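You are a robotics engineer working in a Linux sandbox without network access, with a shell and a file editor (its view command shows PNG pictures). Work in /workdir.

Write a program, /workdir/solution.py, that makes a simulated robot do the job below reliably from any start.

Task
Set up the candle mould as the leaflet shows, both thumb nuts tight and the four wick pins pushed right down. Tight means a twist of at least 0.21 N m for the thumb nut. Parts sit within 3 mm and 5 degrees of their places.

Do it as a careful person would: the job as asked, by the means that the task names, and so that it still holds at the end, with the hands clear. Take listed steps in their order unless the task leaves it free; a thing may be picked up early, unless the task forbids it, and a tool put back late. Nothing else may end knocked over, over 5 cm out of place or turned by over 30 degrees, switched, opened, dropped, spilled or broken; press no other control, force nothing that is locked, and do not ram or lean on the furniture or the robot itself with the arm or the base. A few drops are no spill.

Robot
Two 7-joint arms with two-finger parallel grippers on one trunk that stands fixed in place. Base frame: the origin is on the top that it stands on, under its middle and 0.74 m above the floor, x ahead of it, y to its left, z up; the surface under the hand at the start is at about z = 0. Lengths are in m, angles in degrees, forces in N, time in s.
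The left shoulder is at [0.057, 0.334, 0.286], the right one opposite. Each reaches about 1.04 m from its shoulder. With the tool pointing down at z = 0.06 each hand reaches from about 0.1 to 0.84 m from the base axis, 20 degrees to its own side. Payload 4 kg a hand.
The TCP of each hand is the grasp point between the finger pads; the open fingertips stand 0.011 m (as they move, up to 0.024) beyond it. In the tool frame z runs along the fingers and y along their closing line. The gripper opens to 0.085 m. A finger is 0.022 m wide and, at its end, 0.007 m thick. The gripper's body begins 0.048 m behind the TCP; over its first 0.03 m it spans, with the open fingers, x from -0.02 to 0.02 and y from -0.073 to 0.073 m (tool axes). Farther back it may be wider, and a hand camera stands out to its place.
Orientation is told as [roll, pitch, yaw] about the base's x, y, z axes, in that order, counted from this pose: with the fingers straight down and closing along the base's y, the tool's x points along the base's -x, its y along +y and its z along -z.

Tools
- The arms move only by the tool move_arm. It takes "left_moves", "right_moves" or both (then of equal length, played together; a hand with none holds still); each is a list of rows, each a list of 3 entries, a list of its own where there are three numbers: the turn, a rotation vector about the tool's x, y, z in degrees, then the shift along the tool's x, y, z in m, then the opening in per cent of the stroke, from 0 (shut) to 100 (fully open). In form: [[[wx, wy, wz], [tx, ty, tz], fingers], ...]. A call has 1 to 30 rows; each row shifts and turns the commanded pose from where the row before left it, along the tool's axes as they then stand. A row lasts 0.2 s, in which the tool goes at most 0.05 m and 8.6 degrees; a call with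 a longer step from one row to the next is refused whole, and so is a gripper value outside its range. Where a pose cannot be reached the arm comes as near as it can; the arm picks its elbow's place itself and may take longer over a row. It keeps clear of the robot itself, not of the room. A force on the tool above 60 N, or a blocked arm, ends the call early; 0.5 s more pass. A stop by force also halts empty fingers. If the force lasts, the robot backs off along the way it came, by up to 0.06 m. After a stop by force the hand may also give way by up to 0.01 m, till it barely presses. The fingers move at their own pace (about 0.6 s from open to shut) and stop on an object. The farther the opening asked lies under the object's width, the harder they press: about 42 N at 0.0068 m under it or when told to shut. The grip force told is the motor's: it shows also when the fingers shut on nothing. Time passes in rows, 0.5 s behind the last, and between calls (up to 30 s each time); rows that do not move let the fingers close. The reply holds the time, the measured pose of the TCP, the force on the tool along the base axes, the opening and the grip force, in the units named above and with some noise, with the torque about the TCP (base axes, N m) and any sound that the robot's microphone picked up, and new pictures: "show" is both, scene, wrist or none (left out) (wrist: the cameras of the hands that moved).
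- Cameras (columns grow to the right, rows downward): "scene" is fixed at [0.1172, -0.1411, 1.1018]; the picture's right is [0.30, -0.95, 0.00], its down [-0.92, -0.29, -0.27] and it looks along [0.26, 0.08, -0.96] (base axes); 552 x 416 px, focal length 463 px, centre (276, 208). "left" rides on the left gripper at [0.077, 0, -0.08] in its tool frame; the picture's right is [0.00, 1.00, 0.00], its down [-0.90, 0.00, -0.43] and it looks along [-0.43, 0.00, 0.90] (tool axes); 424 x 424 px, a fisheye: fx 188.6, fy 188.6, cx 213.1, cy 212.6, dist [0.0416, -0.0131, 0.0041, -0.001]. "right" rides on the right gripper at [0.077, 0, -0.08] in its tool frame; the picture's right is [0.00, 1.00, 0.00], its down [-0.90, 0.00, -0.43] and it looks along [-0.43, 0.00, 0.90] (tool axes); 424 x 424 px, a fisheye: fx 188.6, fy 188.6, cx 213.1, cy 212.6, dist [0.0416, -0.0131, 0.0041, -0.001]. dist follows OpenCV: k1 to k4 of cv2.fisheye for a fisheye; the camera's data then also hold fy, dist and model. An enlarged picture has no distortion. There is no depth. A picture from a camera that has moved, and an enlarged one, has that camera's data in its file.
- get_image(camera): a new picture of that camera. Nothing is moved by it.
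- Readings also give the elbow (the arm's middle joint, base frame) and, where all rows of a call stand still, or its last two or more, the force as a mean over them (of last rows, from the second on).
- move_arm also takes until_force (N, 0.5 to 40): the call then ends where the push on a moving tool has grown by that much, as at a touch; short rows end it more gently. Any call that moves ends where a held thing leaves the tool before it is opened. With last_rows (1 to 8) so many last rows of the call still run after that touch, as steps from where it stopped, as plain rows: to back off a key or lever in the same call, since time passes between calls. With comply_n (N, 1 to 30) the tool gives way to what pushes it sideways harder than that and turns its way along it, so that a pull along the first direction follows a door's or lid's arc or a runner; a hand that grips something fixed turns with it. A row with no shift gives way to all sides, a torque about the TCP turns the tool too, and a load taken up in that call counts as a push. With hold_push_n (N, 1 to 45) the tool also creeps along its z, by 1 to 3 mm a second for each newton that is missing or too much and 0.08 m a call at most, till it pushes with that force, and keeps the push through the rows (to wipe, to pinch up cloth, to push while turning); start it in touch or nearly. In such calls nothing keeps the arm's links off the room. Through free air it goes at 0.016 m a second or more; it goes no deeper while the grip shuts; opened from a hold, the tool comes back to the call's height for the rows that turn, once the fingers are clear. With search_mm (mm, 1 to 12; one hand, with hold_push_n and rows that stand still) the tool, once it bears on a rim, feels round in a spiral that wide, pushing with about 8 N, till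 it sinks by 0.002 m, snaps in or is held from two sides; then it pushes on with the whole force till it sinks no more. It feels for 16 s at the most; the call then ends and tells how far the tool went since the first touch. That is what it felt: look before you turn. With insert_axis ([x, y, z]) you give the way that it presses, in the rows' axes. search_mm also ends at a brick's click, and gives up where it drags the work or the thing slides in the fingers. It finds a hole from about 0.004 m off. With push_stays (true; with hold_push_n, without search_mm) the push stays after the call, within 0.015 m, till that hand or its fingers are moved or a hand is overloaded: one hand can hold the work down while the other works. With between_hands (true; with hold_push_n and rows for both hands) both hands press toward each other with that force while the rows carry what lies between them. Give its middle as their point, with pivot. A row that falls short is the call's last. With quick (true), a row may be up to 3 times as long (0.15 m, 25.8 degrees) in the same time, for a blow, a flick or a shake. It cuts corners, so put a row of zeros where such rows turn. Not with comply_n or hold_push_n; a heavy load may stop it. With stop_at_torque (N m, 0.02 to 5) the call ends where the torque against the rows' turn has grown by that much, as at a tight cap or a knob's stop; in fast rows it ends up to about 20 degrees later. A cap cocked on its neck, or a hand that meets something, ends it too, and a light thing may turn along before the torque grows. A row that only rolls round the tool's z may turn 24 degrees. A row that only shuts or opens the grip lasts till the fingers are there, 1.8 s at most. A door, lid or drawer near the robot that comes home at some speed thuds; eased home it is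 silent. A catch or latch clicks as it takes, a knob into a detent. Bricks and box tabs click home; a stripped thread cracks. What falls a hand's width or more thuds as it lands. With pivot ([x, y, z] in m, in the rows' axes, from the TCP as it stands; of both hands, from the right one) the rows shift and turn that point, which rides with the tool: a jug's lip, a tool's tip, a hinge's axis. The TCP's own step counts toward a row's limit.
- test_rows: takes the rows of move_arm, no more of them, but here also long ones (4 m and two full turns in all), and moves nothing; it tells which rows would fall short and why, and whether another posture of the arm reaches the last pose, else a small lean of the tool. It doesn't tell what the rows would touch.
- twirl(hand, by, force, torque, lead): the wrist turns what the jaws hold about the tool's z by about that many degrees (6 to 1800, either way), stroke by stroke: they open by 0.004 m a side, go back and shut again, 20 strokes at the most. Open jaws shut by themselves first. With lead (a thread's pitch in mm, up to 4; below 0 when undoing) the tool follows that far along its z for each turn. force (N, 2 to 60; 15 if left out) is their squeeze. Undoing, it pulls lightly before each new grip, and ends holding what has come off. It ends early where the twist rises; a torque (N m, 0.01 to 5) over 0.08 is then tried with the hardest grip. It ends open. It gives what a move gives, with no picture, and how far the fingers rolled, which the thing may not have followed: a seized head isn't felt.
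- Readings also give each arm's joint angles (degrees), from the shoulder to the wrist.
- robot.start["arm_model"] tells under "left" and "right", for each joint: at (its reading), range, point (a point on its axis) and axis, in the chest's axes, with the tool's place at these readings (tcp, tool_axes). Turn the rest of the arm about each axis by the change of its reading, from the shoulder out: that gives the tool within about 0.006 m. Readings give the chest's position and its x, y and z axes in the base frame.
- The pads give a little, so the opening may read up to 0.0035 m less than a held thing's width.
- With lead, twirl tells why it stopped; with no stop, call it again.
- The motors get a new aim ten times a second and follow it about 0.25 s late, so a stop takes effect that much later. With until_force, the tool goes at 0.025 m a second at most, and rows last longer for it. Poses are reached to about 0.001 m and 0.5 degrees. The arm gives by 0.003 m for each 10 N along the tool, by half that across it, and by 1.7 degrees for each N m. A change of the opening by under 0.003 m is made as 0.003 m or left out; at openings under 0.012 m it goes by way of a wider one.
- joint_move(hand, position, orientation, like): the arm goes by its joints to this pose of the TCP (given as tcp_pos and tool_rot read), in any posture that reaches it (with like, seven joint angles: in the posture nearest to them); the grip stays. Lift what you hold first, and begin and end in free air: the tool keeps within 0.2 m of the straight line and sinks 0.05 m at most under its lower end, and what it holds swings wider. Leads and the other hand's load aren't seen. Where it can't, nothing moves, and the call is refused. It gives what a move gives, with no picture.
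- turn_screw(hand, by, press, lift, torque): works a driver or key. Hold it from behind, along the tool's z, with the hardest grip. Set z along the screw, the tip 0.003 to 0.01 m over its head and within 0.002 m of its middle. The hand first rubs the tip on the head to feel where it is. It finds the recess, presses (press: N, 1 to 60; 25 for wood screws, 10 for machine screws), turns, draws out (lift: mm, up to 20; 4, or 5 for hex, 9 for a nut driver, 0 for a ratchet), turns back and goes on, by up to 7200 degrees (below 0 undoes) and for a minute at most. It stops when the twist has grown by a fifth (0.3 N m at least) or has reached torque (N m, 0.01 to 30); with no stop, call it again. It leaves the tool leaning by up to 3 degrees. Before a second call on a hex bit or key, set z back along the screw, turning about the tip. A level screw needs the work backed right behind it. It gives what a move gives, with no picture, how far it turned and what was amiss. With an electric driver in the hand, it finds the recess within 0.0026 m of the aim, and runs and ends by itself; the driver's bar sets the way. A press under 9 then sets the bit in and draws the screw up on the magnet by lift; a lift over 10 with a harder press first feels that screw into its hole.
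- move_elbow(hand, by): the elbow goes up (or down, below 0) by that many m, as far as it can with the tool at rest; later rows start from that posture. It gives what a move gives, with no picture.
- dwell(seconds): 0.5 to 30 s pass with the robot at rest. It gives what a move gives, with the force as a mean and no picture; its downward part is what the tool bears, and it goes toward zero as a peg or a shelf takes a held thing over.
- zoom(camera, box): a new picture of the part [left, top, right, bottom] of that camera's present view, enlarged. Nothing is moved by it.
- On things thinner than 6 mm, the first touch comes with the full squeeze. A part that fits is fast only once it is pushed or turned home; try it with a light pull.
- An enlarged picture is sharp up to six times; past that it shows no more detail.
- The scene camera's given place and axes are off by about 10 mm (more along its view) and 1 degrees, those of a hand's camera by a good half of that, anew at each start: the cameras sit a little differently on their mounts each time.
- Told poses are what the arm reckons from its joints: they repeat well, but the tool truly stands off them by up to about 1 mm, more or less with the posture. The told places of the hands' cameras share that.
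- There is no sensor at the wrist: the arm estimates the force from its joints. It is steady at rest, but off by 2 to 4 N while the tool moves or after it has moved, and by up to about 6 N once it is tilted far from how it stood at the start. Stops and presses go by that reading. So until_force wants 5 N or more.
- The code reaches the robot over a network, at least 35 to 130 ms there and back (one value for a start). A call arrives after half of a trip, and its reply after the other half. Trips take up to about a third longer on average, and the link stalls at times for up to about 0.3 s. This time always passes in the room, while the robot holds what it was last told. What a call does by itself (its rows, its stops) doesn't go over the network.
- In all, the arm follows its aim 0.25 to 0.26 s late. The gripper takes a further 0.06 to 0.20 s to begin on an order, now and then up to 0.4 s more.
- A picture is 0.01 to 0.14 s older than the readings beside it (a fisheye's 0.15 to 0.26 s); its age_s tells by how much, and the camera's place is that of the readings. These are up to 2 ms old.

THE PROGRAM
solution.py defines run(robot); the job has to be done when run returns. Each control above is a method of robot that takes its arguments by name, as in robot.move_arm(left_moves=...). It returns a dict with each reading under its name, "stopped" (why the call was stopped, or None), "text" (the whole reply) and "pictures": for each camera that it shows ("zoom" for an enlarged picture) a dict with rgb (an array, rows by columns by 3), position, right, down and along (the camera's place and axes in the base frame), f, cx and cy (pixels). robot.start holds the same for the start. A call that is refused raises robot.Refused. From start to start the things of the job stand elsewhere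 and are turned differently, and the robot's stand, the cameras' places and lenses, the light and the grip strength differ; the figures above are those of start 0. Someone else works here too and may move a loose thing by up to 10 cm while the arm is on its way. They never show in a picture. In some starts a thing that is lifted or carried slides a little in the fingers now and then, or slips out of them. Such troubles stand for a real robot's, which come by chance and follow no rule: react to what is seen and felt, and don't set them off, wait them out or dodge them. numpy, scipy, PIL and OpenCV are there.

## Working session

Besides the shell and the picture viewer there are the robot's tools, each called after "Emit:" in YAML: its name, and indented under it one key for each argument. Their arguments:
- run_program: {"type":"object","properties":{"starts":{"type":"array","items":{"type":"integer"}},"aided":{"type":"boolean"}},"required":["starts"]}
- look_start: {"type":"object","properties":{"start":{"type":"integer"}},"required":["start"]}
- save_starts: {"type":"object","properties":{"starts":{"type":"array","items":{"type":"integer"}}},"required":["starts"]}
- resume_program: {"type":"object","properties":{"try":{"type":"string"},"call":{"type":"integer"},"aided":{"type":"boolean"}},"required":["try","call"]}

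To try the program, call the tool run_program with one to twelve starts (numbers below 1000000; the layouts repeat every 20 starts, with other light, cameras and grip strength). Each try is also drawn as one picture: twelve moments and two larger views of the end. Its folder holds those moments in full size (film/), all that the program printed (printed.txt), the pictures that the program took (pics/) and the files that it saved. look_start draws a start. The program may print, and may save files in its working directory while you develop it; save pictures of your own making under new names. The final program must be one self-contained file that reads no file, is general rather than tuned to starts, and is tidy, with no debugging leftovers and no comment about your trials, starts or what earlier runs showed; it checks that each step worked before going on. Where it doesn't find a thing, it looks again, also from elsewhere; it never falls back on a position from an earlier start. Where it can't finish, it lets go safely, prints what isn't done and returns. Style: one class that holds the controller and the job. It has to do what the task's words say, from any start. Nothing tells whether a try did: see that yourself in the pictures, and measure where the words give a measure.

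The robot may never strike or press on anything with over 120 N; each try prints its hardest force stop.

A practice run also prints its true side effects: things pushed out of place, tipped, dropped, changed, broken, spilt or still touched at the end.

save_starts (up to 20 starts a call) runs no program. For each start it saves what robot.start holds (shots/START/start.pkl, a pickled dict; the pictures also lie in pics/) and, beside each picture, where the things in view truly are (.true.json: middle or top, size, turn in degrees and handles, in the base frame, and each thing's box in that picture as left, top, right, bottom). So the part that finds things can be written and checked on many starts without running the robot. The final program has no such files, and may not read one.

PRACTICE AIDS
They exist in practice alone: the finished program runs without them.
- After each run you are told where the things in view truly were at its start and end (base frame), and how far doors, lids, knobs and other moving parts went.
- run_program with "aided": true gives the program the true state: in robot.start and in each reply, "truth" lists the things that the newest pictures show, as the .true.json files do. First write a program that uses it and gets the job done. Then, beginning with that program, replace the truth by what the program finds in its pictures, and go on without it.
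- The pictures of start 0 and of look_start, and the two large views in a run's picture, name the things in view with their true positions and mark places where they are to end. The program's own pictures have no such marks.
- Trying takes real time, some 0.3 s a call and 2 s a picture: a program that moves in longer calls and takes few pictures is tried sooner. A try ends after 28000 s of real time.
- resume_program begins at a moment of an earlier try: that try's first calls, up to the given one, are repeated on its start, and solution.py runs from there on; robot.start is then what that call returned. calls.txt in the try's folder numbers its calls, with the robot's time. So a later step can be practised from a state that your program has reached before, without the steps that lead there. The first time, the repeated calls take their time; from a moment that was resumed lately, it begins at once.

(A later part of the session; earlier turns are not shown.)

```bash
cd /workdir && grep -n "" runs/023_start156/log.txt | sed -n '/hold_=10/,$p' | cut -c1-230 | head -60; echo; grep -n "tub\|SEEK" runs/023_start154/log.txt | cut -c1-330 | tail -12
```

```text
118:      #199 t371 move_ l hold_=10 [539.1 449.   30.2] [   0.1  -29.5 -119.9] F[ 0.1 -0.6 11.9] T[ 23 -20  15] w0.0 g30 
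119:      #200 t374 move_ l hold_=10 [479.1 347.4  31.1] [  -0.2  -29.6 -119.8] F[-0.5  0.   3.2] T[ 3 -5 24] w0.0 g30 
120:!! the pin is not where it was
121:      #201 t375 move_ l  [478.8 347.4  51.5] [  -0.2  -29.6 -119.7] F[ 0.7 -0.6  1.9] T[-1  4  1] w0.0 g30 
122:      #202 t377 move_ l  [478.8 347.7 225.4] [  -0.2  -29.4 -119.7] F[ 0.8 -0.9  1.7] T[8 1 6] w0.0 g30 
123:TRUTH after {('wick pin', (0.442, -0.309, 0.084), -90.0, 1), ('wick pin', (0.441, -0.231, 0.084), -90.0, 1), ('wick pin', (0.441, -0.192, 0.084), -90.0, 1), ('wick pin', (0.521, 0.425, 0.005), -27.0, 88), ('pin guide bar', (0.
124:expected [509.  399.7   1.6]
125:  SEEK pin [509.  399.7   1.6]
126:      #206 t380 joint l  [495.1 375.3 224.9] [   0.1   -0.1 -149.9] F[-1.  -0.9  1.5] T[ 15 -21  11] w0.0 g30 
127:      #208 t383 move_ l  [495.  375.4 224.9] [   0.1   -0.1 -149.8] F[-0.9 -0.8  1.7] T[ 14 -20  11] w85.3 g0 
128:      #210 t389 joint l  [494.9 375.6 224.6] [  0.    0.  120.3] F[-1.1 -1.2  1.7] T[ 27 -13   7] w85.3 g0 
129:      #212 t391 move_ l  [494.9 375.6 224.6] [  0.    0.  120.3] F[-1.3 -1.1  1.7] T[ 26 -16   8] w85.3 g0 
130:      #214 t397 joint l  [495.2 375.6 224.9] [ 0.  -0.2 29.9] F[ 0.5 -1.7  1.1] T[8 1 3] w85.3 g0 
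131:      #216 t399 move_ l  [495.2 375.6 224.9] [ 0.  -0.2 29.9] F[ 0.6 -1.7  1. ] T[9 3 4] w85.3 g0 
132:    fit triangulate pin #209 [ 0.1 -1.5 -0. ][-0.  -0.  -1.2] m0.31 n58
133:    fit triangulate pin #209 [-0.3  0.4 -2.4][0.  2.  0.3] m0.25 n134
134:    fit triangulate pin #209 [ 1.7  0.  -0.7][0.  0.6 0. ] m0.29 n152
135:    fit triangulate pin #209 [ 0. -0.  0.][-0.  -0.2 -0. ] m0.26 n143
136:    fit triangulate pin #209 [-0.  -0.2 -0.1][ 0. -0.  0.] m0.30 n58
137:    fit triangulate pin #213 [-0.1  0.2  0.1][ 0.  -0.   0.1] m0.34 n56
138:    fit triangulate pin #217 [-0.1  0.3  0.1][0. 0. 0.] m0.31 n55
139:    triangulate pin #209 False [509.3 401.8   4.5] lean 89
140:      #218 t403 joint l  [503.7 313.8 420.1] [-0.2 -0.2 45.5] F[ 0.3 -0.1  0.7] T[11 -4  1] w85.3 g0 
141:      #220 t405 move_ l  [503.7 314.  419.7] [-0.2 -0.1 45.5] F[ 0.3 -0.1  1. ] T[11 -3  2] w85.3 g0 
142:      #228 t408 joint l  [402.  453.  420.3] [-0.3 -0.1 45.5] F[ 1.1 -1.7  0.8] T[28 -3 -1] w85.3 g0 
143:      #230 t410 move_ l  [402.3 452.8 420.2] [-0.2 -0.1 45.5] F[ 1.2 -2.   0.9] T[32 -1  0] w85.3 g0 
144:  suspects 1s pin False [ 444 -271  151]0 [ 443 -193  151]0 [ 443 -347  151]0 [ 442 -269  151]0 [ 443 -230  151]0 [ 442 -152  151]0 [500 208 154]0
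145:      #238 t417 joint l  [500.  207.6 224.6] [ 0.1 -0.1 59.7] F[0.3 0.2 2.7] T[-17  -5  32] w85.3 g0 
146:      #240 t419 move_ l  [500.1 207.9 224.9] [ 0.1 -0.1 59.7] F[0.4 0.2 2.5] T[-17  -3  32] w85.3 g0 
147:    identify pin #241 at [500. 208. 154.] floor 0 cpu 0 None
148:      #242 t423 joint l  [354.6 559.2 336. ] [  0.3   0.1 120.1] F[ 1.  -1.4  1. ] T[-10  12  20] w85.3 g0 
149:      #243 t426 joint l  [ 54.5 594.1 420. ] [   0.     0.3 -179.5] F[ 0.4 -1.4  0.7] T[ 6 10  6] w85.3 g0 
150:      #245 t433 joint r  [ 444.  -270.8  224.4] [   0.3    0.  -179.7] F[ 1.5  1.8 -1.8] T[-37   6  32] w85.3 g0 
151:      #247 t435 move_ r  [ 444.2 -271.1  224.7] [   0.2    0.  -179.7] F[ 1.5  1.7 -1.8] T[-38   7  31] w85.3 g0 
152:    identify pin #248 at [ 443.7 -270.8  151.5] floor 0 cpu 0 None
153:      #249 t437 joint r  [ 443.3 -347.3  225.1] [  0.    0.1 179.8] F[ 1.6  3.1 -1.1] T[-58  36  10] w85.3 g0 
154:      #251 t439 move_ r  [ 442.9 -347.2  225. ] [  0.1   0.1 179.8] F[ 1.5  3.2 -0.5] T[-56  37  10] w85.3 g0 
155:    identify pin #252 at [ 443.  -347.2  151.5] floor 0 cpu 0 None
156:      #253 t445 joint r  [  59.2 -594.9  420.1] [   0.2   -0.1 -179.7] F[ 3.2  1.4 -2.9] T[-16  33   1] w85.3 g0 
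157:      #255 t450 joint l  [334.5 481.  423.6] [ -0.1  -0.1 112.9] F[-1.1 -1.2  2.3] T[ -9 -26  11] w85.3 g0 
158:      #256 t454 joint l  [364.6 132.4 419.5] [ 0.2 -0.1 45.8] F[-0.7  0.   1. ] T[-2  6  0] w85.3 g0 
159:      #258 t456 move_ l  [364.7 132.6 419.5] [ 0.2  0.  45.3] F[-0.6 -0.1  1.2] T[ 8  5 10] w85.3 g0 
160:  suspects 1s pin False [ 444 -271  151]0 [ 443 -193  151]0 [ 443 -347  151]0 [ 442 -269  151]0 [ 443 -230  151]0 [ 442 -152  151]0 [500  86 154]0 [476  82 154]0 [516 136 154]0 [134 574 154]0
161:      #266 t462 joint l  [515.7 136.4 224.9] [ 0.   0.  90.1] F[ 0.5 -2.   2.4] T[33  1 24] w85.3 g0 
162:      #268 t464 move_ l  [515.9 136.2 225. ] [-0.1  0.  90. ] F[ 0.5 -2.2  2.5] T[34  1 26] w85.3 g0 
163:    identify pin #269 at [516. 136. 154.] floor 0 cpu 0 None
164:      #270 t469 joint l  [ 442.4 -152.4  224.9] [  0.1   0.  120. ] F[-0.2 -0.7  1.9] T[-7 23 24] w85.3 g0 
165:      #272 t471 move_ l  [ 442.4 -152.3  225.3] [  0.1   0.  119.9] F[-0.3 -0.6  2. ] T[-9 22 23] w85.3 g0 
166:    identify pin #273 at [ 442.1 -152.5  151.5] floor 0 cpu 0 None
167:      #274 t474 joint l  [499.7  86.6 225.5] [  0.1   0.  149.9] F[ 0.7 -2.1  1.2] T[30 -1  6] w85.3 g0 
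168:      #276 t476 move_ l  [499.8  86.3 225.2] [  0.1  -0.2 149.9] F[ 0.7 -2.9  0.8] T[38  5  3] w85.3 g0 
169:    identify pin #277 at [500.  86. 154.] floor 0 cpu 0 None
170:      #278 t482 joint l  [244.  201.9 419.5] [-0.2  0.1 45.7] F[ 1.3 -2.8  1.3] T[33 12 14] w85.3 g0 
171:      #280 t484 move_ l  [244.2 201.8 419.5] [-0.2  0.1 45.8] F[ 1.2 -2.7  1.3] T[33 11 14] w85.3 g0 
172:  suspects 1s pin False [ 444 -271  151]0 [ 443 -193  151]0 [ 443 -347  151]0 [ 442 -269  151]0 [ 443 -230  151]0 [ 442 -152  151]0 [222 246 154]0 [ 436 -180  154]0 [500  86 154]0 [488  22 154]0
173:      #288 t493 joint l  [222.6 245.7 224.8] [  0.    0.1 149.9] F[-0.8 -1.5  3.4] T[  5 -35  39] w85.3 g0 
174:      #290 t495 move_ l  [222.7 245.6 225. ] [  0.    0.1 149.9] F[-0.7 -1.9  3.5] T[ 10 -33  38] w85.3 g0 
175:    identify pin #291 at [222. 246. 154.] floor 0 cpu 0 None
176:      #292 t499 joint l  [488.3  21.9 224.3] [ -0.1   0.  149.9] F[-0.7 -0.7  2.6] T[ -5 -11  20] w85.3 g0 
177:      #294 t501 move_ l  [488.   22.3 224.6] [  0.    0.1 149.9] F[-0.5 -0.9  2.7] T[-1 -9 16] w85.3 g0 

22:  take_stock 25s 4 charts base [387.9 -48.6   0. ][ 0.  -0.  86.1] pla[256.  -49.9]1.91 bar[475.2 -49.8]1.84 pin[ 442.2 -291.3]1.74 pin[ 442.6 -330.6]1.68 pin[ 442.5 -369. ]1.65 pin[ 442.4 -407.7]1.63 tub[314.6 253.6]1.85 tub[453.2 256. ]1.77 tub[235.8 358.1]1.74 tub[458.3 172.5]1.59 plu[186.8  76.3]1.80 plu[517.4 338.8]1.79 
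40:  SEEK plate [332.1 -44.8  20. ]
60:  SEEK plate [394.6 144.6  17.6]
```

```bash
cd /workdir && cat src/d_job.py
```

```text
    def locate(self, arm, thing, span):
        """Measures a loose thing within span (mm) of where it was; tells whether it is there."""
        form, long = SHAPES[thing.kind], thing.kind in LONG
        points, pivot = body_points(form, thing.pose), thing.pose if long else hub(thing)
        reach = 0.025 if is_racked(thing) else 0.2
        views = [self.zoom(arm, points[norm(points - pivot[:3, 3], axis=1) < reach], span * MM)]
        if long:
            views += [self.zoom(arm, apply(thing.pose, np.array([(0, 0, 0.01), (x, 0, 0.01)])), 0.03)
                      for x in (-0.12, 0.12)]
            sigmas, spans = (5, 5, 5, 3 if thing.kind == 'plate' else 0.5, 1, 3), (span, span, span, 0, 0, span / 5)
        else:
            sigmas = (5, 5, *np.minimum(leeway(thing), (1.5, 2, 2, 8)))
            spans = (span, span, 0, 0, 0, sigmas[5] / 2)
        with self.leaving_out([thing]):
            found = measure(views, [(form, inv(pivot) @ thing.pose)], pivot, sigmas, spans, self.scene())
        if found.match < 0.5 or found.count < 15:
            return False
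        if is_racked(thing):
            thing.pose = shift(*found.pose[:2, 3], thing.pose[2, 3]) @ spin(heading(thing.pose))
        else:
            thing.pose = found.pose @ inv(pivot) @ thing.pose
        return True

    def locate_base(self, arm, spots):
        """Measures the mould, with closer looks at the spots (its own mm)."""
        screens = bodies(self.loose)
        if arm.held:
            screens.append((SHAPES[arm.held.kind], self.tool(arm) @ arm.held.in_hand))
        views = [self.zoom(arm, corners(SHAPES['base'], self.base), 0.005)]
        views += [self.zoom(arm, apply(self.base, np.array(spot) * MM), 0.035) for spot in spots]
        level = shift(*self.base[:2, 3]) @ spin(heading(self.base))
        found = measure(views, self.assembly(), level, (5, 5, 0.3, 0.002, 0.002, 2), (7, 7, 0, 0, 0, 1.5), screens)
        if found.match < 0.33 or found.count < 60:
            self.lost.append(('base', self.base))
            raise Trouble('the mould is not where it was')
        self.base = found.pose

    def look_in_hand(self, arm):
        """Measures how the held part sits between the fingers, searching ever wider if it has slid."""
        thing, tool = arm.held, self.tool(arm)
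        form, pose = SHAPES[thing.kind], tool @ thing.in_hand
        points = body_points(form, pose)
        if thing.kind in LONG:
            points = points[apply(inv(tool), points)[:, 0] > -0.06]
        views = [self.zoom(arm, points, 0.008)]
        pivot = tool @ shift(z=(fingertip(thing.width) - 8) * MM)
        sigmas, searches = (3, 0.3, 3, 0.5, 3, 0.4), (None, (3, 0, 4, 0, 3, 0), (8, 0, 14, 0, 14, 0))
        if thing.kind == 'pin':
            pivot, sigmas, searches = pose @ shift(z=PIN_HEAD), (0.1, 0.3, 3, 0.7, 0.01, 0.01), [(0, 0, 6, 1.5, 0, 0)]
        best = Bag(pose=pivot, match=0.35)
        for spans in searches:
            found = measure(views, [(form, inv(pivot) @ pose)], pivot, sigmas, spans, self.scene())
            if found.match > best.match + 0.1 and found.count > 25:
                best = found
            if best.match > 0.75:
                break
        thing.in_hand = inv(tool) @ best.pose @ inv(pivot) @ pose

    def look_at_tip(self, arm, pose):
        """Measures how a held pin has swung between the pads, from near this pose and against three backgrounds."""
        head, views = arm.held.in_hand @ shift(z=PIN_HEAD), []
        for side in (-0.01, 0.01, 0):
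            self.move(arm, pose @ shift(y=side), step=0.02)
            views.append(self.zoom(arm, apply(self.tool(arm), arm.held.in_hand[:3, 3]), 0.042))
        arm.held.in_hand = head @ spin(0, pin_swing(views, head)) @ shift(z=-PIN_HEAD)

    def inspect(self, arm, kind, seat):
        """The pose of a part that has been let go at its seat, though perhaps not yet right down."""
        form, proud = SHAPES[kind], PROUD.get(kind, 0)
        pose = shift(z=proud * MM) @ self.base @ seat
        points = body_points(form, pose)
        views = [self.zoom(arm, points[points[:, 2] > points[:, 2].max() - 0.03], 0.008 + proud * MM)]
        found = measure(views, [(form, np.eye(4))], pose, (1.5, 1.5, 1 + proud, 0.3, 0.3, 0.2),
                        (2, 2, 1.4 * proud, 0, 0, 0), self.scene())
        return found.pose if found.match > 0.5 else None

    # ------------------------------------------------------------ survey

    def chart(self, arm):
        tiles = [self.view(arm, [left, top, left + 140, top + 140]) for top in (25, 135) for left in (20, 142, 264)]
        limbs = []
        for other in self.arms:
            pose, points, _ = self.forward(other, self.joints(other))
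            chain = [points[1] * (1, 1, 0), points[1], points[3], apply(pose, (0, 0, -WRIST))]
            chain += [pose[:3, 3]] * (other is not arm)
            limbs += [point for ends in zip(chain, chain[1:]) for point in np.linspace(*ends, 12)]
        return make_chart(self.view(arm), tiles, limbs)

    def tour(self, charts, stations):
        """Adds a chart from high above each station, or from as near as the arm gets, and yields after each."""
        for side, ahead, left in stations:
            arm, wanted = self.arms[side < 0], at_height(self.bench @ shift(ahead, left), 0.42)
            way = self.home(arm)[:3, 3] - wanted[:3, 3]
            poses = (shift(*(way * part)) @ wanted @ spin(yaw * side) @ DOWN
                     for part, yaw in product(np.arange(0, 1, 0.1), (45, 90, 0, 135, -45)))
            pose = next((pose for pose in poses if self.posture(arm, pose) is not None), None)
            if pose is not None and not arm.held and all(apart(pose, chart.whole.tool) > 0.06 for chart in charts):
                with suppress(Trouble):
                    self.travel(arm, pose)
                    self.fingers(arm, 85)
                    charts.append(self.chart(arm))
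                    yield

    @staticmethod
    def home(arm):
        return shift(0.25, 0.19 * arm.side, 0.42) @ spin(0, -10) @ DOWN

    def first_look(self):
        """Raises both hands, calibrates their cameras and finds how the bench lies before the robot."""
        for arm in self.arms:
            self.move(arm, self.home(arm), rest=0)
        for arm in self.arms:
            for yaw in (0, 40, 80):
                self.swing(arm, self.home(arm) @ spin(-yaw * arm.side))
                if self.calibrate(arm):
                    break
        charts = [self.chart(arm) for arm in self.arms]
        for kind, behind in (('bar', 0.0), ('base', 0.1)):
            for thing in find_things(charts, kind, 1):
                self.bench = shift(*thing.pose[:2, 3]) @ spin(heading(thing.pose) % 180 - 90) @ shift(behind)
                self.wall = self.bench @ shift(x=0.17)
                return charts
        self.bench = shift(x=0.3)
        return charts

    def missing(self, kind):
        """How many parts of this kind are neither on the mould nor known to lie loose."""
        kinds = [other for other, _ in self.built] + [self.placed] + [thing.kind for thing in self.loose]
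        return len(SEATS[kind].places) - kinds.count(kind)

    def survey(self):
        """Looks from one place after another till the mould and all its parts are found, and maps the rest."""
        charts = self.first_look()
        for _ in self.tour(charts, STATIONS):
            if len(charts) > 3 and (self.base is not None or self.find_base(charts)):
                self.take_stock(charts)
                for kind in filter(self.missing, SEATS) if len(charts) > 4 else ():
                    if kind not in LONG and self.examine(kind, self.suspects(charts, kind, True)):
                        self.take_stock(charts)
                if not any(map(self.missing, SEATS)):
                    break
        if self.base is None:
            raise Trouble('the base is not to be seen')

    def find_base(self, charts):
        bases = find_things(charts, 'base', 1)
        if self.built:
            bases = [confirm(charts, Bag(kind='base', pose=pose, contrast=1), self.assembly(), ())
                     for pose in [self.base] + [base.pose @ spin(yaw) for base in bases for yaw in (0, 180)]]
            bases = [base for base in bases if base.match > 0.45]
        if bases:
            pose = max(bases, key=lambda base: base.match).pose
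            self.base = pose @ spin(180 * (self.base is not None and pose[:3, 0] @ self.base[:3, 0] < 0))
        return bool(bases)

    def find_missing(self, charts, kind):
        built = [Bag(kind=other, pose=self.base @ seat_pose(other, place)) for other, place in self.built]
        self.loose += find_things(charts, kind, self.missing(kind), [Bag(kind='base', pose=self.base)] + built + self.loose)

    def outlines(self):
        leaflet = [] if self.leaflet is None else [(LEAFLET, self.leaflet)]
        return [body_points(form, pose) for form, pose in self.scene() + leaflet] + self.stand()

    def take_stock(self, charts):
        """Finds the parts as they are laid out, the furniture, and what else stands on the table."""
        for kind in filter(self.missing, list(LOOKS)[1:]):
            self.find_missing(charts, kind)
        pins = [thing for thing in self.loose if thing.kind == 'pin']
        pins = [pin for pin in pins if in_rack(pin, pins)]
        if self.leaflet is None and len(pins) > 1:
            self.leaflet, self.wall = find_furniture(charts, pins)
            self.bench[:3, :3] = self.wall[:3, :3]
        self.rests = [thing.pose for thing in self.loose if thing.kind in LONG]
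        self.clutter, self.table = clutter_heights(charts, self.outlines())
        for thing in [Bag(kind='base', pose=self.base)] + self.loose:
            radius, top = STANDS.get(thing.kind, (0.17 if thing.kind == 'base' else 0.05, 1))
            self.table |= around(thing.pose, radius)
            np.minimum(self.clutter, top, out=self.clutter, where=around(thing.pose, radius))

    def suspects(self, charts, kind, anywhere):
        """Spots that may hold a missing part, told by its shape or colour or as new; as a rule on bare table only."""
        least = (0.33 if anywhere else 0.5) * LOOKS[kind].full
        spots = [thing.pose for thing in round_candidates(charts, kind) if thing.contrast > least]
        if kind != 'pin':
            blobs = (clutter_heights(charts, self.outlines())[0] > 0) & (widen(self.clutter, 6) == 0)
            spots += blob_places(charts, kind, blobs)
        elif self.built:
            bearing, shaft = np.maximum(self.height_map(), self.clutter) + 0.015, np.linspace((0, 0, -PIN_HEAD), 0, 40)
            spots = [head for head in fallen_pins(charts, self.outlines()) if not is_clear(bearing, apply(head, shaft))] + spots
        else:
            pins = [hub(thing) @ frame(self.bench[:3, :3]) for thing in self.loose if thing.kind == kind]
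            spots = [pin @ shift(y=side * 0.039) for pin in pins for side in (-1, 1)] + spots
        bare = widen(np.uint8(self.table), -20)
        areas = [bare] + [widen(bare, 80) - bare] * anywhere
        return [spot for area in areas for spot in spots if area[tuple(map_cells(spot[:3, 3]))]]

    def make_out(self, kind, spot, floor):
        """The part that is at this spot, or None; one that lies askew is looked at from three sides."""
        screens = [(form, pose) for form, pose in self.scene() if form is not SHAPES['base']]
        if lean(spot) > 1:
            views, thing = [], Bag(kind=kind, pose=spot @ shift(z=-PIN_HEAD), askew=True)
        else:
            views = [self.zoom(self.go_over(spot), spot[:3, 3], 0.07 if kind == 'tube' else 0.055)]
            thing = identify(views[0], kind, spot[:3, 3], floor, screens)
        if thing and thing.askew:
            points = body_points(SHAPES[kind], thing.pose)
            while len(views) < 3:
                views.append(self.zoom(self.go_over(shift(*points.mean(0)), views), points, 0.025))
            return thing if triangulate(views, thing, screens) else None
        return thing

    def examine(self, kind, spots):
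        """Looks closely at a few of the spots for missing parts, and notes them however they lie."""
        heights, looks, before = self.height_map(), 0, len(self.loose)
        taken = [hub(Bag(kind=kind, pose=pose)) for form, pose in self.scene() if form is SHAPES[kind]]
        for spot in spots:
            if looks == 3 or not self.missing(kind):
                break
            tried = taken + [old for other, old in self.looked_at if other == kind]
            buried = heights[tuple(map_cells(spot[:3, 3]))] > (0.18 if kind == 'pin' else 0.15)
            if buried or any(apart(spot, pose) < 0.016 for pose in tried):
                continue
            self.looked_at.append((kind, spot))
            with suppress(Trouble):
                thing = self.make_out(kind, spot, np.median(heights[around(spot, 0.012)]))
                looks += 1
                if thing and all(norm((hub(thing) - pose)[:3, 3]) > 0.011 for pose in taken):
                    self.loose.append(thing)
                    taken.append(hub(thing))
                    self.clutter[around(hub(thing), 0.025)] = 0
        return len(self.loose) > before

    def seek(self, kind, near):
        """Looks for the mould or for a missing part, first where it was last and then ever farther off."""
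        charts, self.looked_at = [], []
        if kind not in (*LONG, 'base') and self.examine(kind, [near]):
            return
        stations = sorted(STATIONS, key=lambda station: apart(self.bench @ shift(*station[1:]), near))
        stack = [body_points(form, self.base @ place) for form, place in self.assembly()[1:]]
        for _ in self.tour(charts, stations):
            if kind in LONG:
                charts[-1].seen &= past_outlines(charts[-1], stack)
            if len(charts) > 1:
                if kind in LONG:
                    self.find_missing(charts, kind)
                elif kind != 'base':
                    spots = self.suspects(charts[-6:], kind, len(charts) > 4)
                    self.examine(kind, sorted(spots, key=lambda spot: apart(spot, near) > 0.3))
                if self.find_base(charts) if kind == 'base' else not self.missing(kind):
                    return

    # ---------------------------------------------------------- planning

    def ladders(self, without=(), goal=None):
        """Maps of the obstacles, ever less grown, each with the cost of needing it."""
        with self.leaving_out(without):
            return [[(widen(heights, margin), cost) for margin, cost in margins]
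                    for heights, margins in ((self.height_map(goal), MARGINS), (self.clutter, CLUTTER_MARGINS))]

    def reaches(self, kind, pose, grasp, hold, ladders, rolls):
        """The ways in which the arms can hold a part at this pose; each has a cost."""
        opened = np.vstack([hand_points(hold.width), hand_points(hold.width + 2 * FINGER_ROOM)])
< truncated lines 264-457 >
...is pose."""
        return shift(z=height * MM) @ pose @ inv(arm.held.in_hand)

    def has_room(self, arm, pose):
        """Tells whether the hand's body stays clear while it holds its part in this pose."""
        points = hand_points(self.width(arm))
        return is_clear(self.height_map(), apply(self.holding(arm, pose), points[points[:, 2] < -0.06]))

    def offsets(self, arm, pose):
        """How far the held part's mouths are from where this pose would put them (mm)."""
        points = mouths(arm.held.kind)
        return (apply(self.tool(arm) @ arm.held.in_hand, points) - apply(pose, points)) / MM

    def release(self, arm):
        thing, arm.held = arm.held, None
        self.fingers(arm, thing.width + 2 * FINGER_ROOM - 2)

    def set_down(self, arm, spot, bare=False):
        """Puts the held part down in this pose, if asked only on bare table, and withdraws the hand."""
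        thing, planned = arm.held, inv(arm.plan.grasp)
        tool = spot @ arm.plan.grasp
        self.travel(arm, self.hover(tool, tool[2, 3] - underside(thing.kind, spot)))
        self.look_in_hand(arm)
        if not self.has_room(arm, spot):
            thing.in_hand = shift(*hub(Bag(kind=thing.kind, pose=thing.in_hand))[:3, 3]) \
                @ inv(hub(Bag(kind=thing.kind, pose=planned))) @ planned
        self.feel(arm, self.holding(arm, spot, 8), step=0.01)
        if all(self.feel(arm, self.holding(arm, spot, -4), force, 0.003) > 9 for force in (6, 10)) and bare:
            self.clutter[around(spot, 0.02)] = 0.02
            raise Trouble(f'the {thing.kind} meets something on the table')
        thing.pose = shift(*self.offsets(arm, spot).mean(0)[:2] * MM) @ spot
        thing.askew = thing.askew and underside(thing.kind, spot) > 0.002
        self.release(arm)
        self.loose.append(thing)
        self.rise(arm)

    def take(self, kind, seat):
        """Gets a part of this kind into a grip that can seat it; returns the arm that holds it."""
        arm = self.busy_arm()
        if arm:
            plan = arm.plan
            puts = self.reaches(kind, seat, plan.grasp, plan.hold, self.ladders(goal=seat), (0,)) * (plan.spot is None)
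            plan.put = min((put for put in puts if put.arm is arm), key=lambda put: put.cost, default=None)
            if plan.put and plan.put.cost < 30:
                return arm
            self.put_back(arm)
        for _ in range(6):
            things = [thing for thing in self.loose if thing.kind == kind]
            if not things:
                self.lost.append((kind, self.base))
                raise Trouble(f'no {kind} is to be seen')
            on_mould = [thing for thing in things if overlaps(thing, Bag(kind='base', pose=self.base))]
            plan = self.choose(on_mould[:1] or things, seat)
            self.carry_out(plan)
            if plan.spot is None:
                return plan.arm
        raise Trouble(f'the {kind} cannot be gripped for its seat')

    def drag(self, plan):
        """Slides the planned thing along the table; where that leaves it has to be seen."""
        arm, thing = plan.arm, plan.thing
        with self.trying(arm, plan.pick):
            self.fingers(arm, 0)
            self.travel(arm, self.hover(plan.pick.tool))
            point = inv(thing.pose) @ plan.pick.tool
            self.locate(arm, thing, 12)
            touch = frame(plan.pick.tool[:3, :3], (thing.pose @ point)[:3, 3])
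            self.feel(arm, shift(z=0.012) @ touch, step=0.01)
            if self.feel(arm, shift(z=-0.005) @ touch, 6, 0.002) > 11:
                raise Trouble(f'the hand cannot get at the {thing.kind}')
            self.send(arm, [STILL] * 5, hold_push_n=DRAG_PUSH)
            self.move(arm, plan.slide @ self.tool(arm), 0.01, hold_push_n=DRAG_PUSH)
            thing.pose = plan.slide @ thing.pose
            self.lose(thing)

    def carry_out(self, plan):
        """Fetches the planned thing, and sets it down again if it is bound for the table."""
        if plan.hold is None:
            self.drag(plan)
        self.fetch(plan)
        if plan.spot is not None:
            with self.trying(plan.arm, plan.put):
                self.set_down(plan.arm, plan.spot @ plan.put.turned, bare=True)

    def put_back(self, arm):
        self.set_down(arm, arm.held.pose @ arm.plan.turned)

    def look_ahead(self):
        """Moves parts to open places if the stack that is to grow on the base would shut them in."""
        for thing in [thing for thing in self.loose if thing.kind in ('plate', 'spacer', 'bar', 'nut')]:
            built, self.built = self.built, STEPS[:STEPS.index((thing.kind, SEATS[thing.kind].places[0]))]
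            with self.leaving_out([other for other in self.loose if other.kind in dict(self.built)]):
                shut_in, self.built = not self.can_pick(thing, 9), built
            plan = shut_in and not self.busy_arm() and self.plan_by_table(thing, self.base @ seat_pose(thing.kind, 0))
            if plan:
                self.carry_out(plan)

    # ----------------------------------------------------------- fitting

    def aim(self, arm, seat):
        """Brings the held part over its seat and measures both."""
        kind, entry, above = arm.held.kind, SEATS[arm.held.kind].entry, arm.plan.put.above
        if kind in LONG:
            poses = [shift(*(self.base[:3, 1] * side + (0, 0, 0.02))) @ above for side in (-0.1, 0.1)]
            heights, hand = widen(np.maximum(self.height_map(), self.clutter), 14), hand_points(self.width(arm))
            poses = [pose for pose in poses if self.posture(arm, pose) is not None and is_clear(heights, apply(pose, hand))]
            self.travel(arm, min(poses, key=lambda pose: apart(pose, self.tool(arm)), default=above))
            self.look_in_hand(arm)
            self.locate_base(arm, [(x, 0, 150) for x in RODS])
            self.move(arm, self.holding(arm, self.base @ seat, entry + 30))
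        else:
            spots = [seat[:3, 3] / MM + (0, 0, entry)]
            self.travel(arm, above)
            self.look_in_hand(arm)
            self.locate_base(arm, spots)
            if self.offsets(arm, self.base @ seat)[0, 2] > entry + 60:
                self.feel(arm, self.holding(arm, self.base @ seat, entry + 30), step=0.01)
                self.locate_base(arm, spots)

    def line_up(self, arm, goal, height):
        """Holds the part just above its way in, as exactly as the arm can."""
        if arm.held.kind == 'pin':
            self.look_at_tip(arm, self.holding(arm, goal, height + 42))
        if not self.has_room(arm, goal):
            raise Trouble(f'the {arm.held.kind} has turned too far in the fingers')
        self.feel(arm, self.holding(arm, goal, height + 5))
        self.look_in_hand(arm)
        for _ in range(4):
            self.feel(arm, self.holding(arm, goal, height))
            if norm(self.offsets(arm, goal)[:, :2], axis=1).max() < 0.5:
                return

    def engage(self, arm, seat):
        """Starts the held part on its seat, shifting it after each miss; returns the pose that let it in."""
        kind, goal = arm.held.kind, self.base @ seat
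        entry, play, probe = SEATS[kind].entry, SEATS[kind].play, SEATS[kind].probe
        errors = np.random.default_rng().standard_t(5, (400, 3)) * SEATS[kind].scatter
        guesses = [goal @ shift(x * MM, y * MM) @ spin(yaw) for x, y, yaw in errors]
        places = np.array([apply(guess, mouths(kind))[:, :2] for guess in guesses])
        belief = np.ones(len(guesses))

        def chance(tried):
            return (1 + np.tanh((play - norm(places - tried, axis=2) / MM) / 0.6)) / 2

        for _ in range(9):
            self.line_up(arm, goal, entry + 3)
            tried = chance(apply(self.tool(arm) @ arm.held.in_hand, mouths(kind))[:, :2])
            for force in (7,) if kind in LONG else (7, 11):
                if self.feel(arm, self.holding(arm, goal, entry - probe), force, 0.003) < 1.5:
                    break
            self.look_in_hand(arm)
            depths = entry - self.offsets(arm, goal)[:, 2]
            inside = depths > probe - 2.5
            if inside.all():
                return goal
            belief *= np.where(inside, tried, 1 - tried).prod(1) + 0.01
            goal = guesses[np.argmax([belief @ chance(place).prod(1) for place in places])]
            self.move(arm, shift(z=(depths.max() + 6) * MM) @ self.tool(arm), step=0.005, rest=0)
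        raise Trouble(f'the {kind} does not go in')

    def lower(self, arm, goal, height):
        """Slides the engaged part down till it rests within height (mm) of the goal, working it if it sticks."""
        kind = arm.held.kind
        for attempt in range(4):
            if attempt > 1:
                path = [(0, 0, 0)] + [(np.cos(k) * attempt / 2, np.sin(k) * attempt / 2, -3) for k in range(8)] + [(0, 0, -3)]
                self.send(arm, [((0, 0, 0), way * MM @ self.tool(arm)[:3, :3]) for way in np.diff(path, axis=0)])
            self.feel(arm, self.holding(arm, goal, -5), 12 if attempt else 7, 0.004)
            self.look_in_hand(arm)
            heights = self.offsets(arm, goal)[:, 2]
            if heights.max() < height:
                return
            if np.ptp(heights) > 5:
                self.feel(arm, self.holding(arm, goal, heights.max() + 2), 14)
        if self.feel(arm, self.holding(arm, goal, SEATS[kind].entry + 8), 14) > 5:
            self.release(arm)
        raise Trouble(f'the {kind} sticks above its seat')

    def twirl(self, arm, by, torque=NUT_TORQUES[0]):
        """Turns the nut between the fingers; tells whether it withstood the torque from the start."""
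        reply = self.call('twirl', hand=arm.name, by=by, force=20, torque=torque, lead=np.sign(by) * THREAD_PITCH)
        arm.opening = self.width(arm)
        return 'torque asked' in reply['text'] and abs(reply['fingers rolled']) < 30

    def tighten(self, arm, seat):
        """Runs the nut that sits on its rod down till it is tight, backing it off if it binds on the way.

        If the fingers slide on a nut that is down, it has had all they can give: less is asked to prove that.
        """
        hold, tight, torques = GRIPS['nut'][0], False, list(NUT_TORQUES)
        self.fingers(arm, hold.width + 2 * FINGER_ROOM + 2)
        for _ in range(12):
            pose = self.inspect(arm, 'nut', seat)
            if pose is None:
                break
            height = (inv(self.base @ seat) @ pose)[2, 3] / MM
            if tight and height < 2.5:
                return
            goal = shift(*pose[:3, 3]) @ spin(heading(self.tool(arm) @ DOWN)) @ grasp_pose('nut', hold, 0)
            if self.feel(arm, goal) > 3:
                break
            if tight:
                self.twirl(arm, -240)
            torque = torques.pop(0) if height < 1 and len(torques) > 1 else torques[0]
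            tight = self.twirl(arm, float(np.clip(360 * (height + 2) / THREAD_PITCH, 360, 1800)), torque)
        raise Trouble('the nut does not get tight')

    def press(self, arm, seat):
        """Presses a pin that stands in the mould right down with the shut fingertips."""
        grasp = grasp_pose('pin', grip(0, SHAPES['pin'].size[2]), 0)
        touch = shift(*(self.base @ seat)[:3, 3]) @ spin(heading(self.tool(arm) @ DOWN)) @ grasp
        self.move(arm, shift(z=0.025) @ touch, step=0.01, rest=0)
        self.fingers(arm, 0)
        self.feel(arm, shift(z=-0.008) @ touch, 15, 0.002)
        for _ in range(3):
            self.send(arm, [STILL] * 10, hold_push_n=PIN_PUSH)
            if abs(self.tool(arm)[2, 3] - touch[2, 3]) < 2 * MM:
                return
        raise Trouble('the pin does not go right down')

    def put_on(self, kind, seat):
        """Fetches a part and lets go of it on its seat; returns the arm that did."""
        arm = self.take(kind, shift(z=PROUD.get(kind, 0) * MM) @ self.base @ seat)
        seat = seat @ arm.plan.put.turned
        with self.trying(arm, arm.plan.put):
            self.aim(arm, seat)
            self.placed = kind
            goal = self.engage(arm, seat)
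        self.lower(arm, self.base @ seat if kind == 'pin' else goal, {'nut': 8.5, 'pin': 12}.get(kind, 3))
        if kind == 'nut':
            arm.held = None
            self.twirl(arm, 360)
        else:
            self.release(arm)
        self.rise(arm)
        return arm

    def install(self, kind, place):
        """Fits one part of this kind at this place along the mould (mm), or finishes what a former try began."""
        seat, arm = seat_pose(kind, place), None
        if self.busy_arm() or not self.placed:
            self.placed = None
            arm = self.put_on(kind, seat)
        if arm is None or lean(self.tool(arm) @ DOWN) > 20 or self.inspect(arm, kind, seat) is None:
            arm = self.go_over(self.base @ seat)
            self.locate_base(arm, [seat[:3, 3] / MM])
            if self.inspect(arm, kind, seat) is None:
                self.placed = None
                self.lost.append((kind, self.base @ seat))
                raise Trouble(f'the {kind} is not on its seat')
        if kind == 'nut':
            self.tighten(arm, seat)
        elif kind == 'pin':
            self.press(arm, seat)
        self.rise(arm)
        self.built.append((kind, place))
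        self.placed = None

    # ----------------------------------------------------------- the job

    def persist(self, step, *arguments):
        """Does a step; after a mishap it lifts the hands, seeks what got lost and tries again."""
        for attempt in range(TRIES):
            try:
                for arm in self.arms * (attempt > 0):
                    self.rise(arm)
                while self.lost:
                    kind, near = self.lost.pop()
                    if kind == 'base' or self.missing(kind):
                        self.seek(kind, near)
                return step(*arguments)
            except Trouble as trouble:
                last = trouble
        raise last

    def withdraw(self):
        """Puts back whatever a hand still holds and turns both arms aside."""
        for arm in self.arms:
            with suppress(Trouble):
                self.rise(arm)
                if arm.held:
                    self.put_back(arm)
        for arm in self.arms:
            with suppress(Trouble):
                self.park(arm)

    def work(self):
        try:
            self.survey()
            for kind, place in STEPS:
                if (kind, place) == ('tube', CELLS[0]):
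                    with suppress(Trouble):
                        self.persist(self.look_ahead)
                self.persist(self.install, kind, place)
        except Exception as trouble:
            left = [kind for kind, _ in STEPS[len(self.built):]]
            print(f'Stopped: {trouble}. Not done:', ', '.join(f'{left.count(kind)} x {kind}' for kind in dict.fromkeys(left)))
        finally:
            self.withdraw()


def run(robot):
    MouldSetter(robot).work()
```

```bash
cd /workdir && sed -n 262,460p src/d_job.py
```

```text
        """The ways in which the arms can hold a part at this pose; each has a cost."""
        opened = np.vstack([hand_points(hold.width), hand_points(hold.width + 2 * FINGER_ROOM)])
        middle, ways = shift(z=SHAPES[kind].size[2] / 2 * MM), []
        for yaw, roll in product(range(0, 360, 180 if kind in LONG else 10), both_ways(rolls)):
            turned = spin(yaw) @ middle @ spin(0, 0, roll) @ inv(middle)
            tool = pose @ turned @ grasp
            if not all(is_clear(ladder[-1][0], apply(tool, opened[::9])) for ladder in ladders):
                continue
            above = self.hover(tool, tool[2, 3] - underside(kind, pose))
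            postures = [(arm, low, high) for arm in self.arms for low in [self.posture(arm, tool)] if low is not None
                        for high in [self.posture(arm, above)] if high is not None and abs(high - low).max() < 1.5]
            points = apply(tool, opened if postures else opened[:1])
            squeeze = sum(next((cost for grown, cost in ladder if is_clear(grown, points)), np.inf)
                          for ladder in ladders)
            for arm, low, high in postures if squeeze < np.inf else ():
                repeats = sum(arm is other and apart(tool, tried) < 0.03 and norm(twist(inv(tool) @ tried)) < 0.4
                              for other, tried in self.failed)
                ways.append(Bag(arm=arm, turned=turned, tool=tool, above=above, joints=high,
                                cost=squeeze + abs(roll) / 4 + 10 * repeats + 2 * (abs(low[6]) > 2.6)))
        return ways

    def can_pick(self, thing, limit=np.inf):
        """Tells whether some grip gets at the thing for less than this cost."""
        ladders, kind = self.ladders([thing]), thing.kind
        return any(way.cost < limit for ends in either_end(thing) for hold in GRIPS[kind]
                   for tilt in both_ways(hold.tilts) for way in
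                   self.reaches(kind, thing.pose @ ends, grasp_pose(kind, hold, tilt), hold, ladders, hold.rolls))

    def plan(self, things, goal, seating):
        """The best way to bring one of the things to the goal pose, or None."""
        kind, best = things[0].kind, None
        around_goal = self.ladders(things * (len(things) == 1), goal)
        choices = [(thing, ends, ladders) for thing in things for ladders in [self.ladders([thing])]
                   for ends in either_end(thing)]
        holds = [(tilt, hold) for hold in GRIPS[kind] if hold.seats or not seating for tilt in both_ways(hold.tilts)]
        for tilt, hold in sorted(holds, key=lambda pair: abs(pair[0])):
            if best and best.cost < abs(tilt) / 5 + 2 * (tilt != best.tilt):
                continue
            grasp = grasp_pose(kind, hold, tilt)
            puts = self.reaches(kind, goal, grasp, hold, around_goal, (0,))
            for thing, ends, ladders in choices if puts else ():
                for pick in self.reaches(kind, thing.pose @ ends, grasp, hold, ladders, hold.rolls):
                    arm = pick.arm
                    approach = abs(pick.joints - self.joints(arm)).max() / 3 + 0.7 * arm.parked
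                    for put in (put for put in puts if put.arm is arm):
                        cost = abs(tilt) / 5 + pick.cost + put.cost + approach + abs(put.joints - pick.joints).max() / 3
                        cost += abs(put.joints[6]) * (kind == 'nut')
                        if best is None or cost < best.cost:
                            best = Bag(cost=cost, arm=arm, thing=thing, hold=hold, tilt=tilt, grasp=grasp, pick=pick,
                                       turned=ends @ pick.turned, put=put, spot=None if seating else goal)
        return best

    def open_spots(self, kind, rests, near, shun):
        """Well spread poses on open table for a part: first those nearest to the poses near, but not to the mast."""
        heights = widen(np.maximum(self.height_map(), self.clutter), 26 if kind in LONG else 45)
        for pose, size in [(self.base, (380, 200, 1)), *((pose, (250, 130, 1)) for pose in self.rests),
                           *((hub(thing), (260, 260, 1)) for thing in shun)]:
            raise_map(heights, corners(shape(size), pose), 1)
        spots = [at_height(self.bench @ shift(x, y), 0) @ rest
                 for rest, x, y in product(rests, np.arange(-0.32, 0.1, 0.04), np.arange(-0.5, 0.5, 0.04))]
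        spots = [spot for spot in spots for outline in [body_points(SHAPES[kind], spot)[::5]]
                 if outline[:, 0].min() > 0.1 and is_clear(heights, outline * (1, 1, 0))]
        chosen = []
        spots.sort(key=lambda spot: sum(apart(spot, pose) for pose in near) - 4 * min(norm(spot[:2, 3]), 0.24))
        for spot in spots:
            if all(apart(spot, other) > 0.07 or norm(twist(inv(spot) @ other)) > 1 for other in chosen):
                chosen.append(spot)
        return chosen[:70]

    def plan_by_table(self, thing, seat, shun=()):
        """A way to set the thing down where the next grip brings it on toward its seat, or None.

        A part that cannot be stood up in one go is laid on its side first.
        """
        kind, plans = thing.kind, []
        upright = [spin(yaw) for yaw in (90, 45, 135, 0)] if kind in LONG else [np.eye(4)]
        lying = [] if kind in LONG else [pose for pose in lying_poses(kind, 90) if lean(pose) < 100]
        for rests in [upright] * (kind != 'pin' and lean(thing.pose) < 135) + [lying]:
            for tried, spot in enumerate(self.open_spots(kind, rests, (seat, thing.pose), shun)):
                seating = rests is upright or kind == 'pin'
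                with self.leaving_out([thing]):
                    onward = self.plan([Bag(kind=kind, pose=spot)], seat if seating else shift(*spot[:2, 3]), seating)
                plan = onward and onward.pick.cost < 4 and self.plan([thing], spot, False)
                if plan:
                    plan.cost += onward.cost + 5
                    plans.append(plan)
                if len(plans) == 3 or plans and tried > 12:
                    break
            if plans:
                return min(plans, key=lambda plan: plan.cost)
        return None

    def plan_room(self, thing):
        """A way to move the loose neighbour that shuts the thing in, or None."""
        def distance(other):
            return norm((body_points(SHAPES[other.kind], other.pose) - hub(thing)[:3, 3])[:, :2], axis=1).min()

        for other in sorted((other for other in self.loose if other is not thing and other.kind != 'pin'), key=distance)[:3]:
            with self.leaving_out([other]):
                helps = self.can_pick(thing)
            plan = helps and self.plan_by_table(other, self.base @ seat_pose(other.kind, 0), [thing])
            if plan:
                return plan
        return None

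    def plan_drag(self, thing):
        """A way to slide a long thing lengthwise into the open under the shut fingertips, or None."""
        kind, hold, ladders = thing.kind, grip(0, 0, aside=11), self.ladders([thing])
        heights, hand = np.maximum(ladders[0][-1][0], ladders[1][-2][0]), hand_points(0)
        cores, outline = widen(heights, -6), body_points(SHAPES[kind], thing.pose) + (0, 0, 0.003)
        points = [apply(thing.pose, np.array(point) * MM) + (0, 0, rise * MM) for *point, rise in DRAGS[kind]]
        picks = [(point, pick) for point, tilt in product(points, both_ways((0, 15, 30, 45)))
                 for pick in self.reaches('pin', shift(*point), grasp_pose('pin', hold, tilt), hold, ladders, (0,))]
        for veer, length in product((0, 180, -15, 15, 165, 195), np.arange(0.08, 0.41, 0.04)) if picks else ():
            way = apply(spin(veer), unit((points[0] - points[-1]) * (1, 1, 0)))
            path = [shift(*way * part) for part in np.arange(0, length + MM, 0.01)]
            front = outline[outline @ way > (outline @ way).max() - 0.04]
            with self.leaving_out([thing]):
                helps = all(is_clear(cores, apply(step, front)) for step in path) \
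                    and self.can_pick(Bag(kind=kind, pose=path[-3] @ thing.pose), 14)
            ranks = [(pick.cost + lean(pick.tool @ DOWN) / 10 - 40 * point @ way, pick) for point, pick in picks * helps]
            for cost, pick in sorted(ranks, key=lambda pair: pair[0]):
                if all(self.posture(pick.arm, step @ pick.tool) is not None
                       and is_clear(heights, apply(step @ pick.tool, hand)) for step in path[::-2]):
                    return Bag(cost=cost, arm=pick.arm, thing=thing, hold=None, pick=pick, slide=path[-1])
        return None

    def choose(self, things, seat):
        """The best plan toward the seat: straight there, by way of the table, or by making room first."""
        plans = [self.plan(things, seat, True)]
        for thing in things:
            if not any(plan and plan.cost < 14 + 10 * (plan.spot is not None) for plan in plans):
                plans.append(self.plan_by_table(thing, seat) if self.can_pick(thing) else None)
        for thing in things:
            if not any(plans):
                plans.append(self.plan_room(thing) or thing.kind in DRAGS and self.plan_drag(thing))
        if not any(plans):
            raise Trouble(f'no {things[0].kind} can be reached')
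        return min(filter(None, plans), key=lambda plan: plan.cost)

    # ---------------------------------------------------------- handling

    def busy_arm(self):
        return next((arm for arm in self.arms if arm.held), None)

    @contextmanager
    def trying(self, arm, way):
        """Makes later plans shun this way of reaching unless what is done with it works."""
        self.failed.append((arm, way.tool))
        yield
        self.failed.pop()

    def lose(self, thing):
        """Gives up what is known of a loose thing, so that it is sought anew."""
        self.loose = [other for other in self.loose if other is not thing]
        self.lost.append((thing.kind, thing.pose @ shift(z=PIN_HEAD) if thing.kind == 'pin' else hub(thing)))
        raise Trouble(f'the {thing.kind} is not where it was')

    def close_in(self, plan):
        """Brings the open fingers round the planned thing, measuring it on the way, and grips it."""
        arm, thing, hold = plan.arm, plan.thing, plan.hold
        tips = apply(plan.pick.tool, hand_points(hold.width))[:, 2].min()
        over = max(body_points(SHAPES[thing.kind], thing.pose)[:, 2].max() - tips, 0) + 0.014
        # From high up a finger may hide the thing: only the look from just above it has to succeed.
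        self.locate(arm, thing, 12)
        goal = thing.pose @ plan.turned @ plan.grasp
        self.move(arm, at_height(goal, self.tool(arm)[2, 3]), rest=0)
        for _ in range(3):
            short = self.feel(arm, shift(z=over) @ goal, step=0.01)
            if not (self.locate(arm, thing, 5) or self.locate(arm, thing, 14)):
                self.lose(thing)
            before, goal = goal, thing.pose @ plan.turned @ plan.grasp
            if short > 3 or apart(goal, before) < 0.003:
                break
        if short > 3 or self.feel(arm, goal) > 3:
            raise Trouble(f'the hand cannot get at the {thing.kind}')
        self.fingers(arm, 0)
        if abs(self.width(arm) - hold.width) > min(4, hold.width - 0.8):
            self.fingers(arm, hold.width + 2 * FINGER_ROOM)
            raise Trouble(f'the {thing.kind} is not gripped properly')

    def fetch(self, plan):
        """Picks the planned thing up."""
        arm, thing = plan.arm, plan.thing
        with self.trying(arm, plan.pick):
            self.fingers(arm, plan.hold.width + 2 * FINGER_ROOM)
            self.travel(arm, self.hover(plan.pick.tool))
            self.close_in(plan)
        thing.in_hand, thing.width = inv(plan.grasp), self.width(arm)
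        thing.in_hand[::2, 3] = (inv(self.tool(arm)) @ thing.pose @ plan.turned)[::2, 3]
        self.loose = [other for other in self.loose if other is not thing]
        arm.held, arm.plan = thing, plan
        self.rise(arm)

    def holding(self, arm, pose, height=0.0):
        """The tool's pose that holds the part height (mm) above this pose."""
        return shift(z=height * MM) @ pose @ inv(arm.held.in_hand)

    def has_room(self, arm, pose):
```

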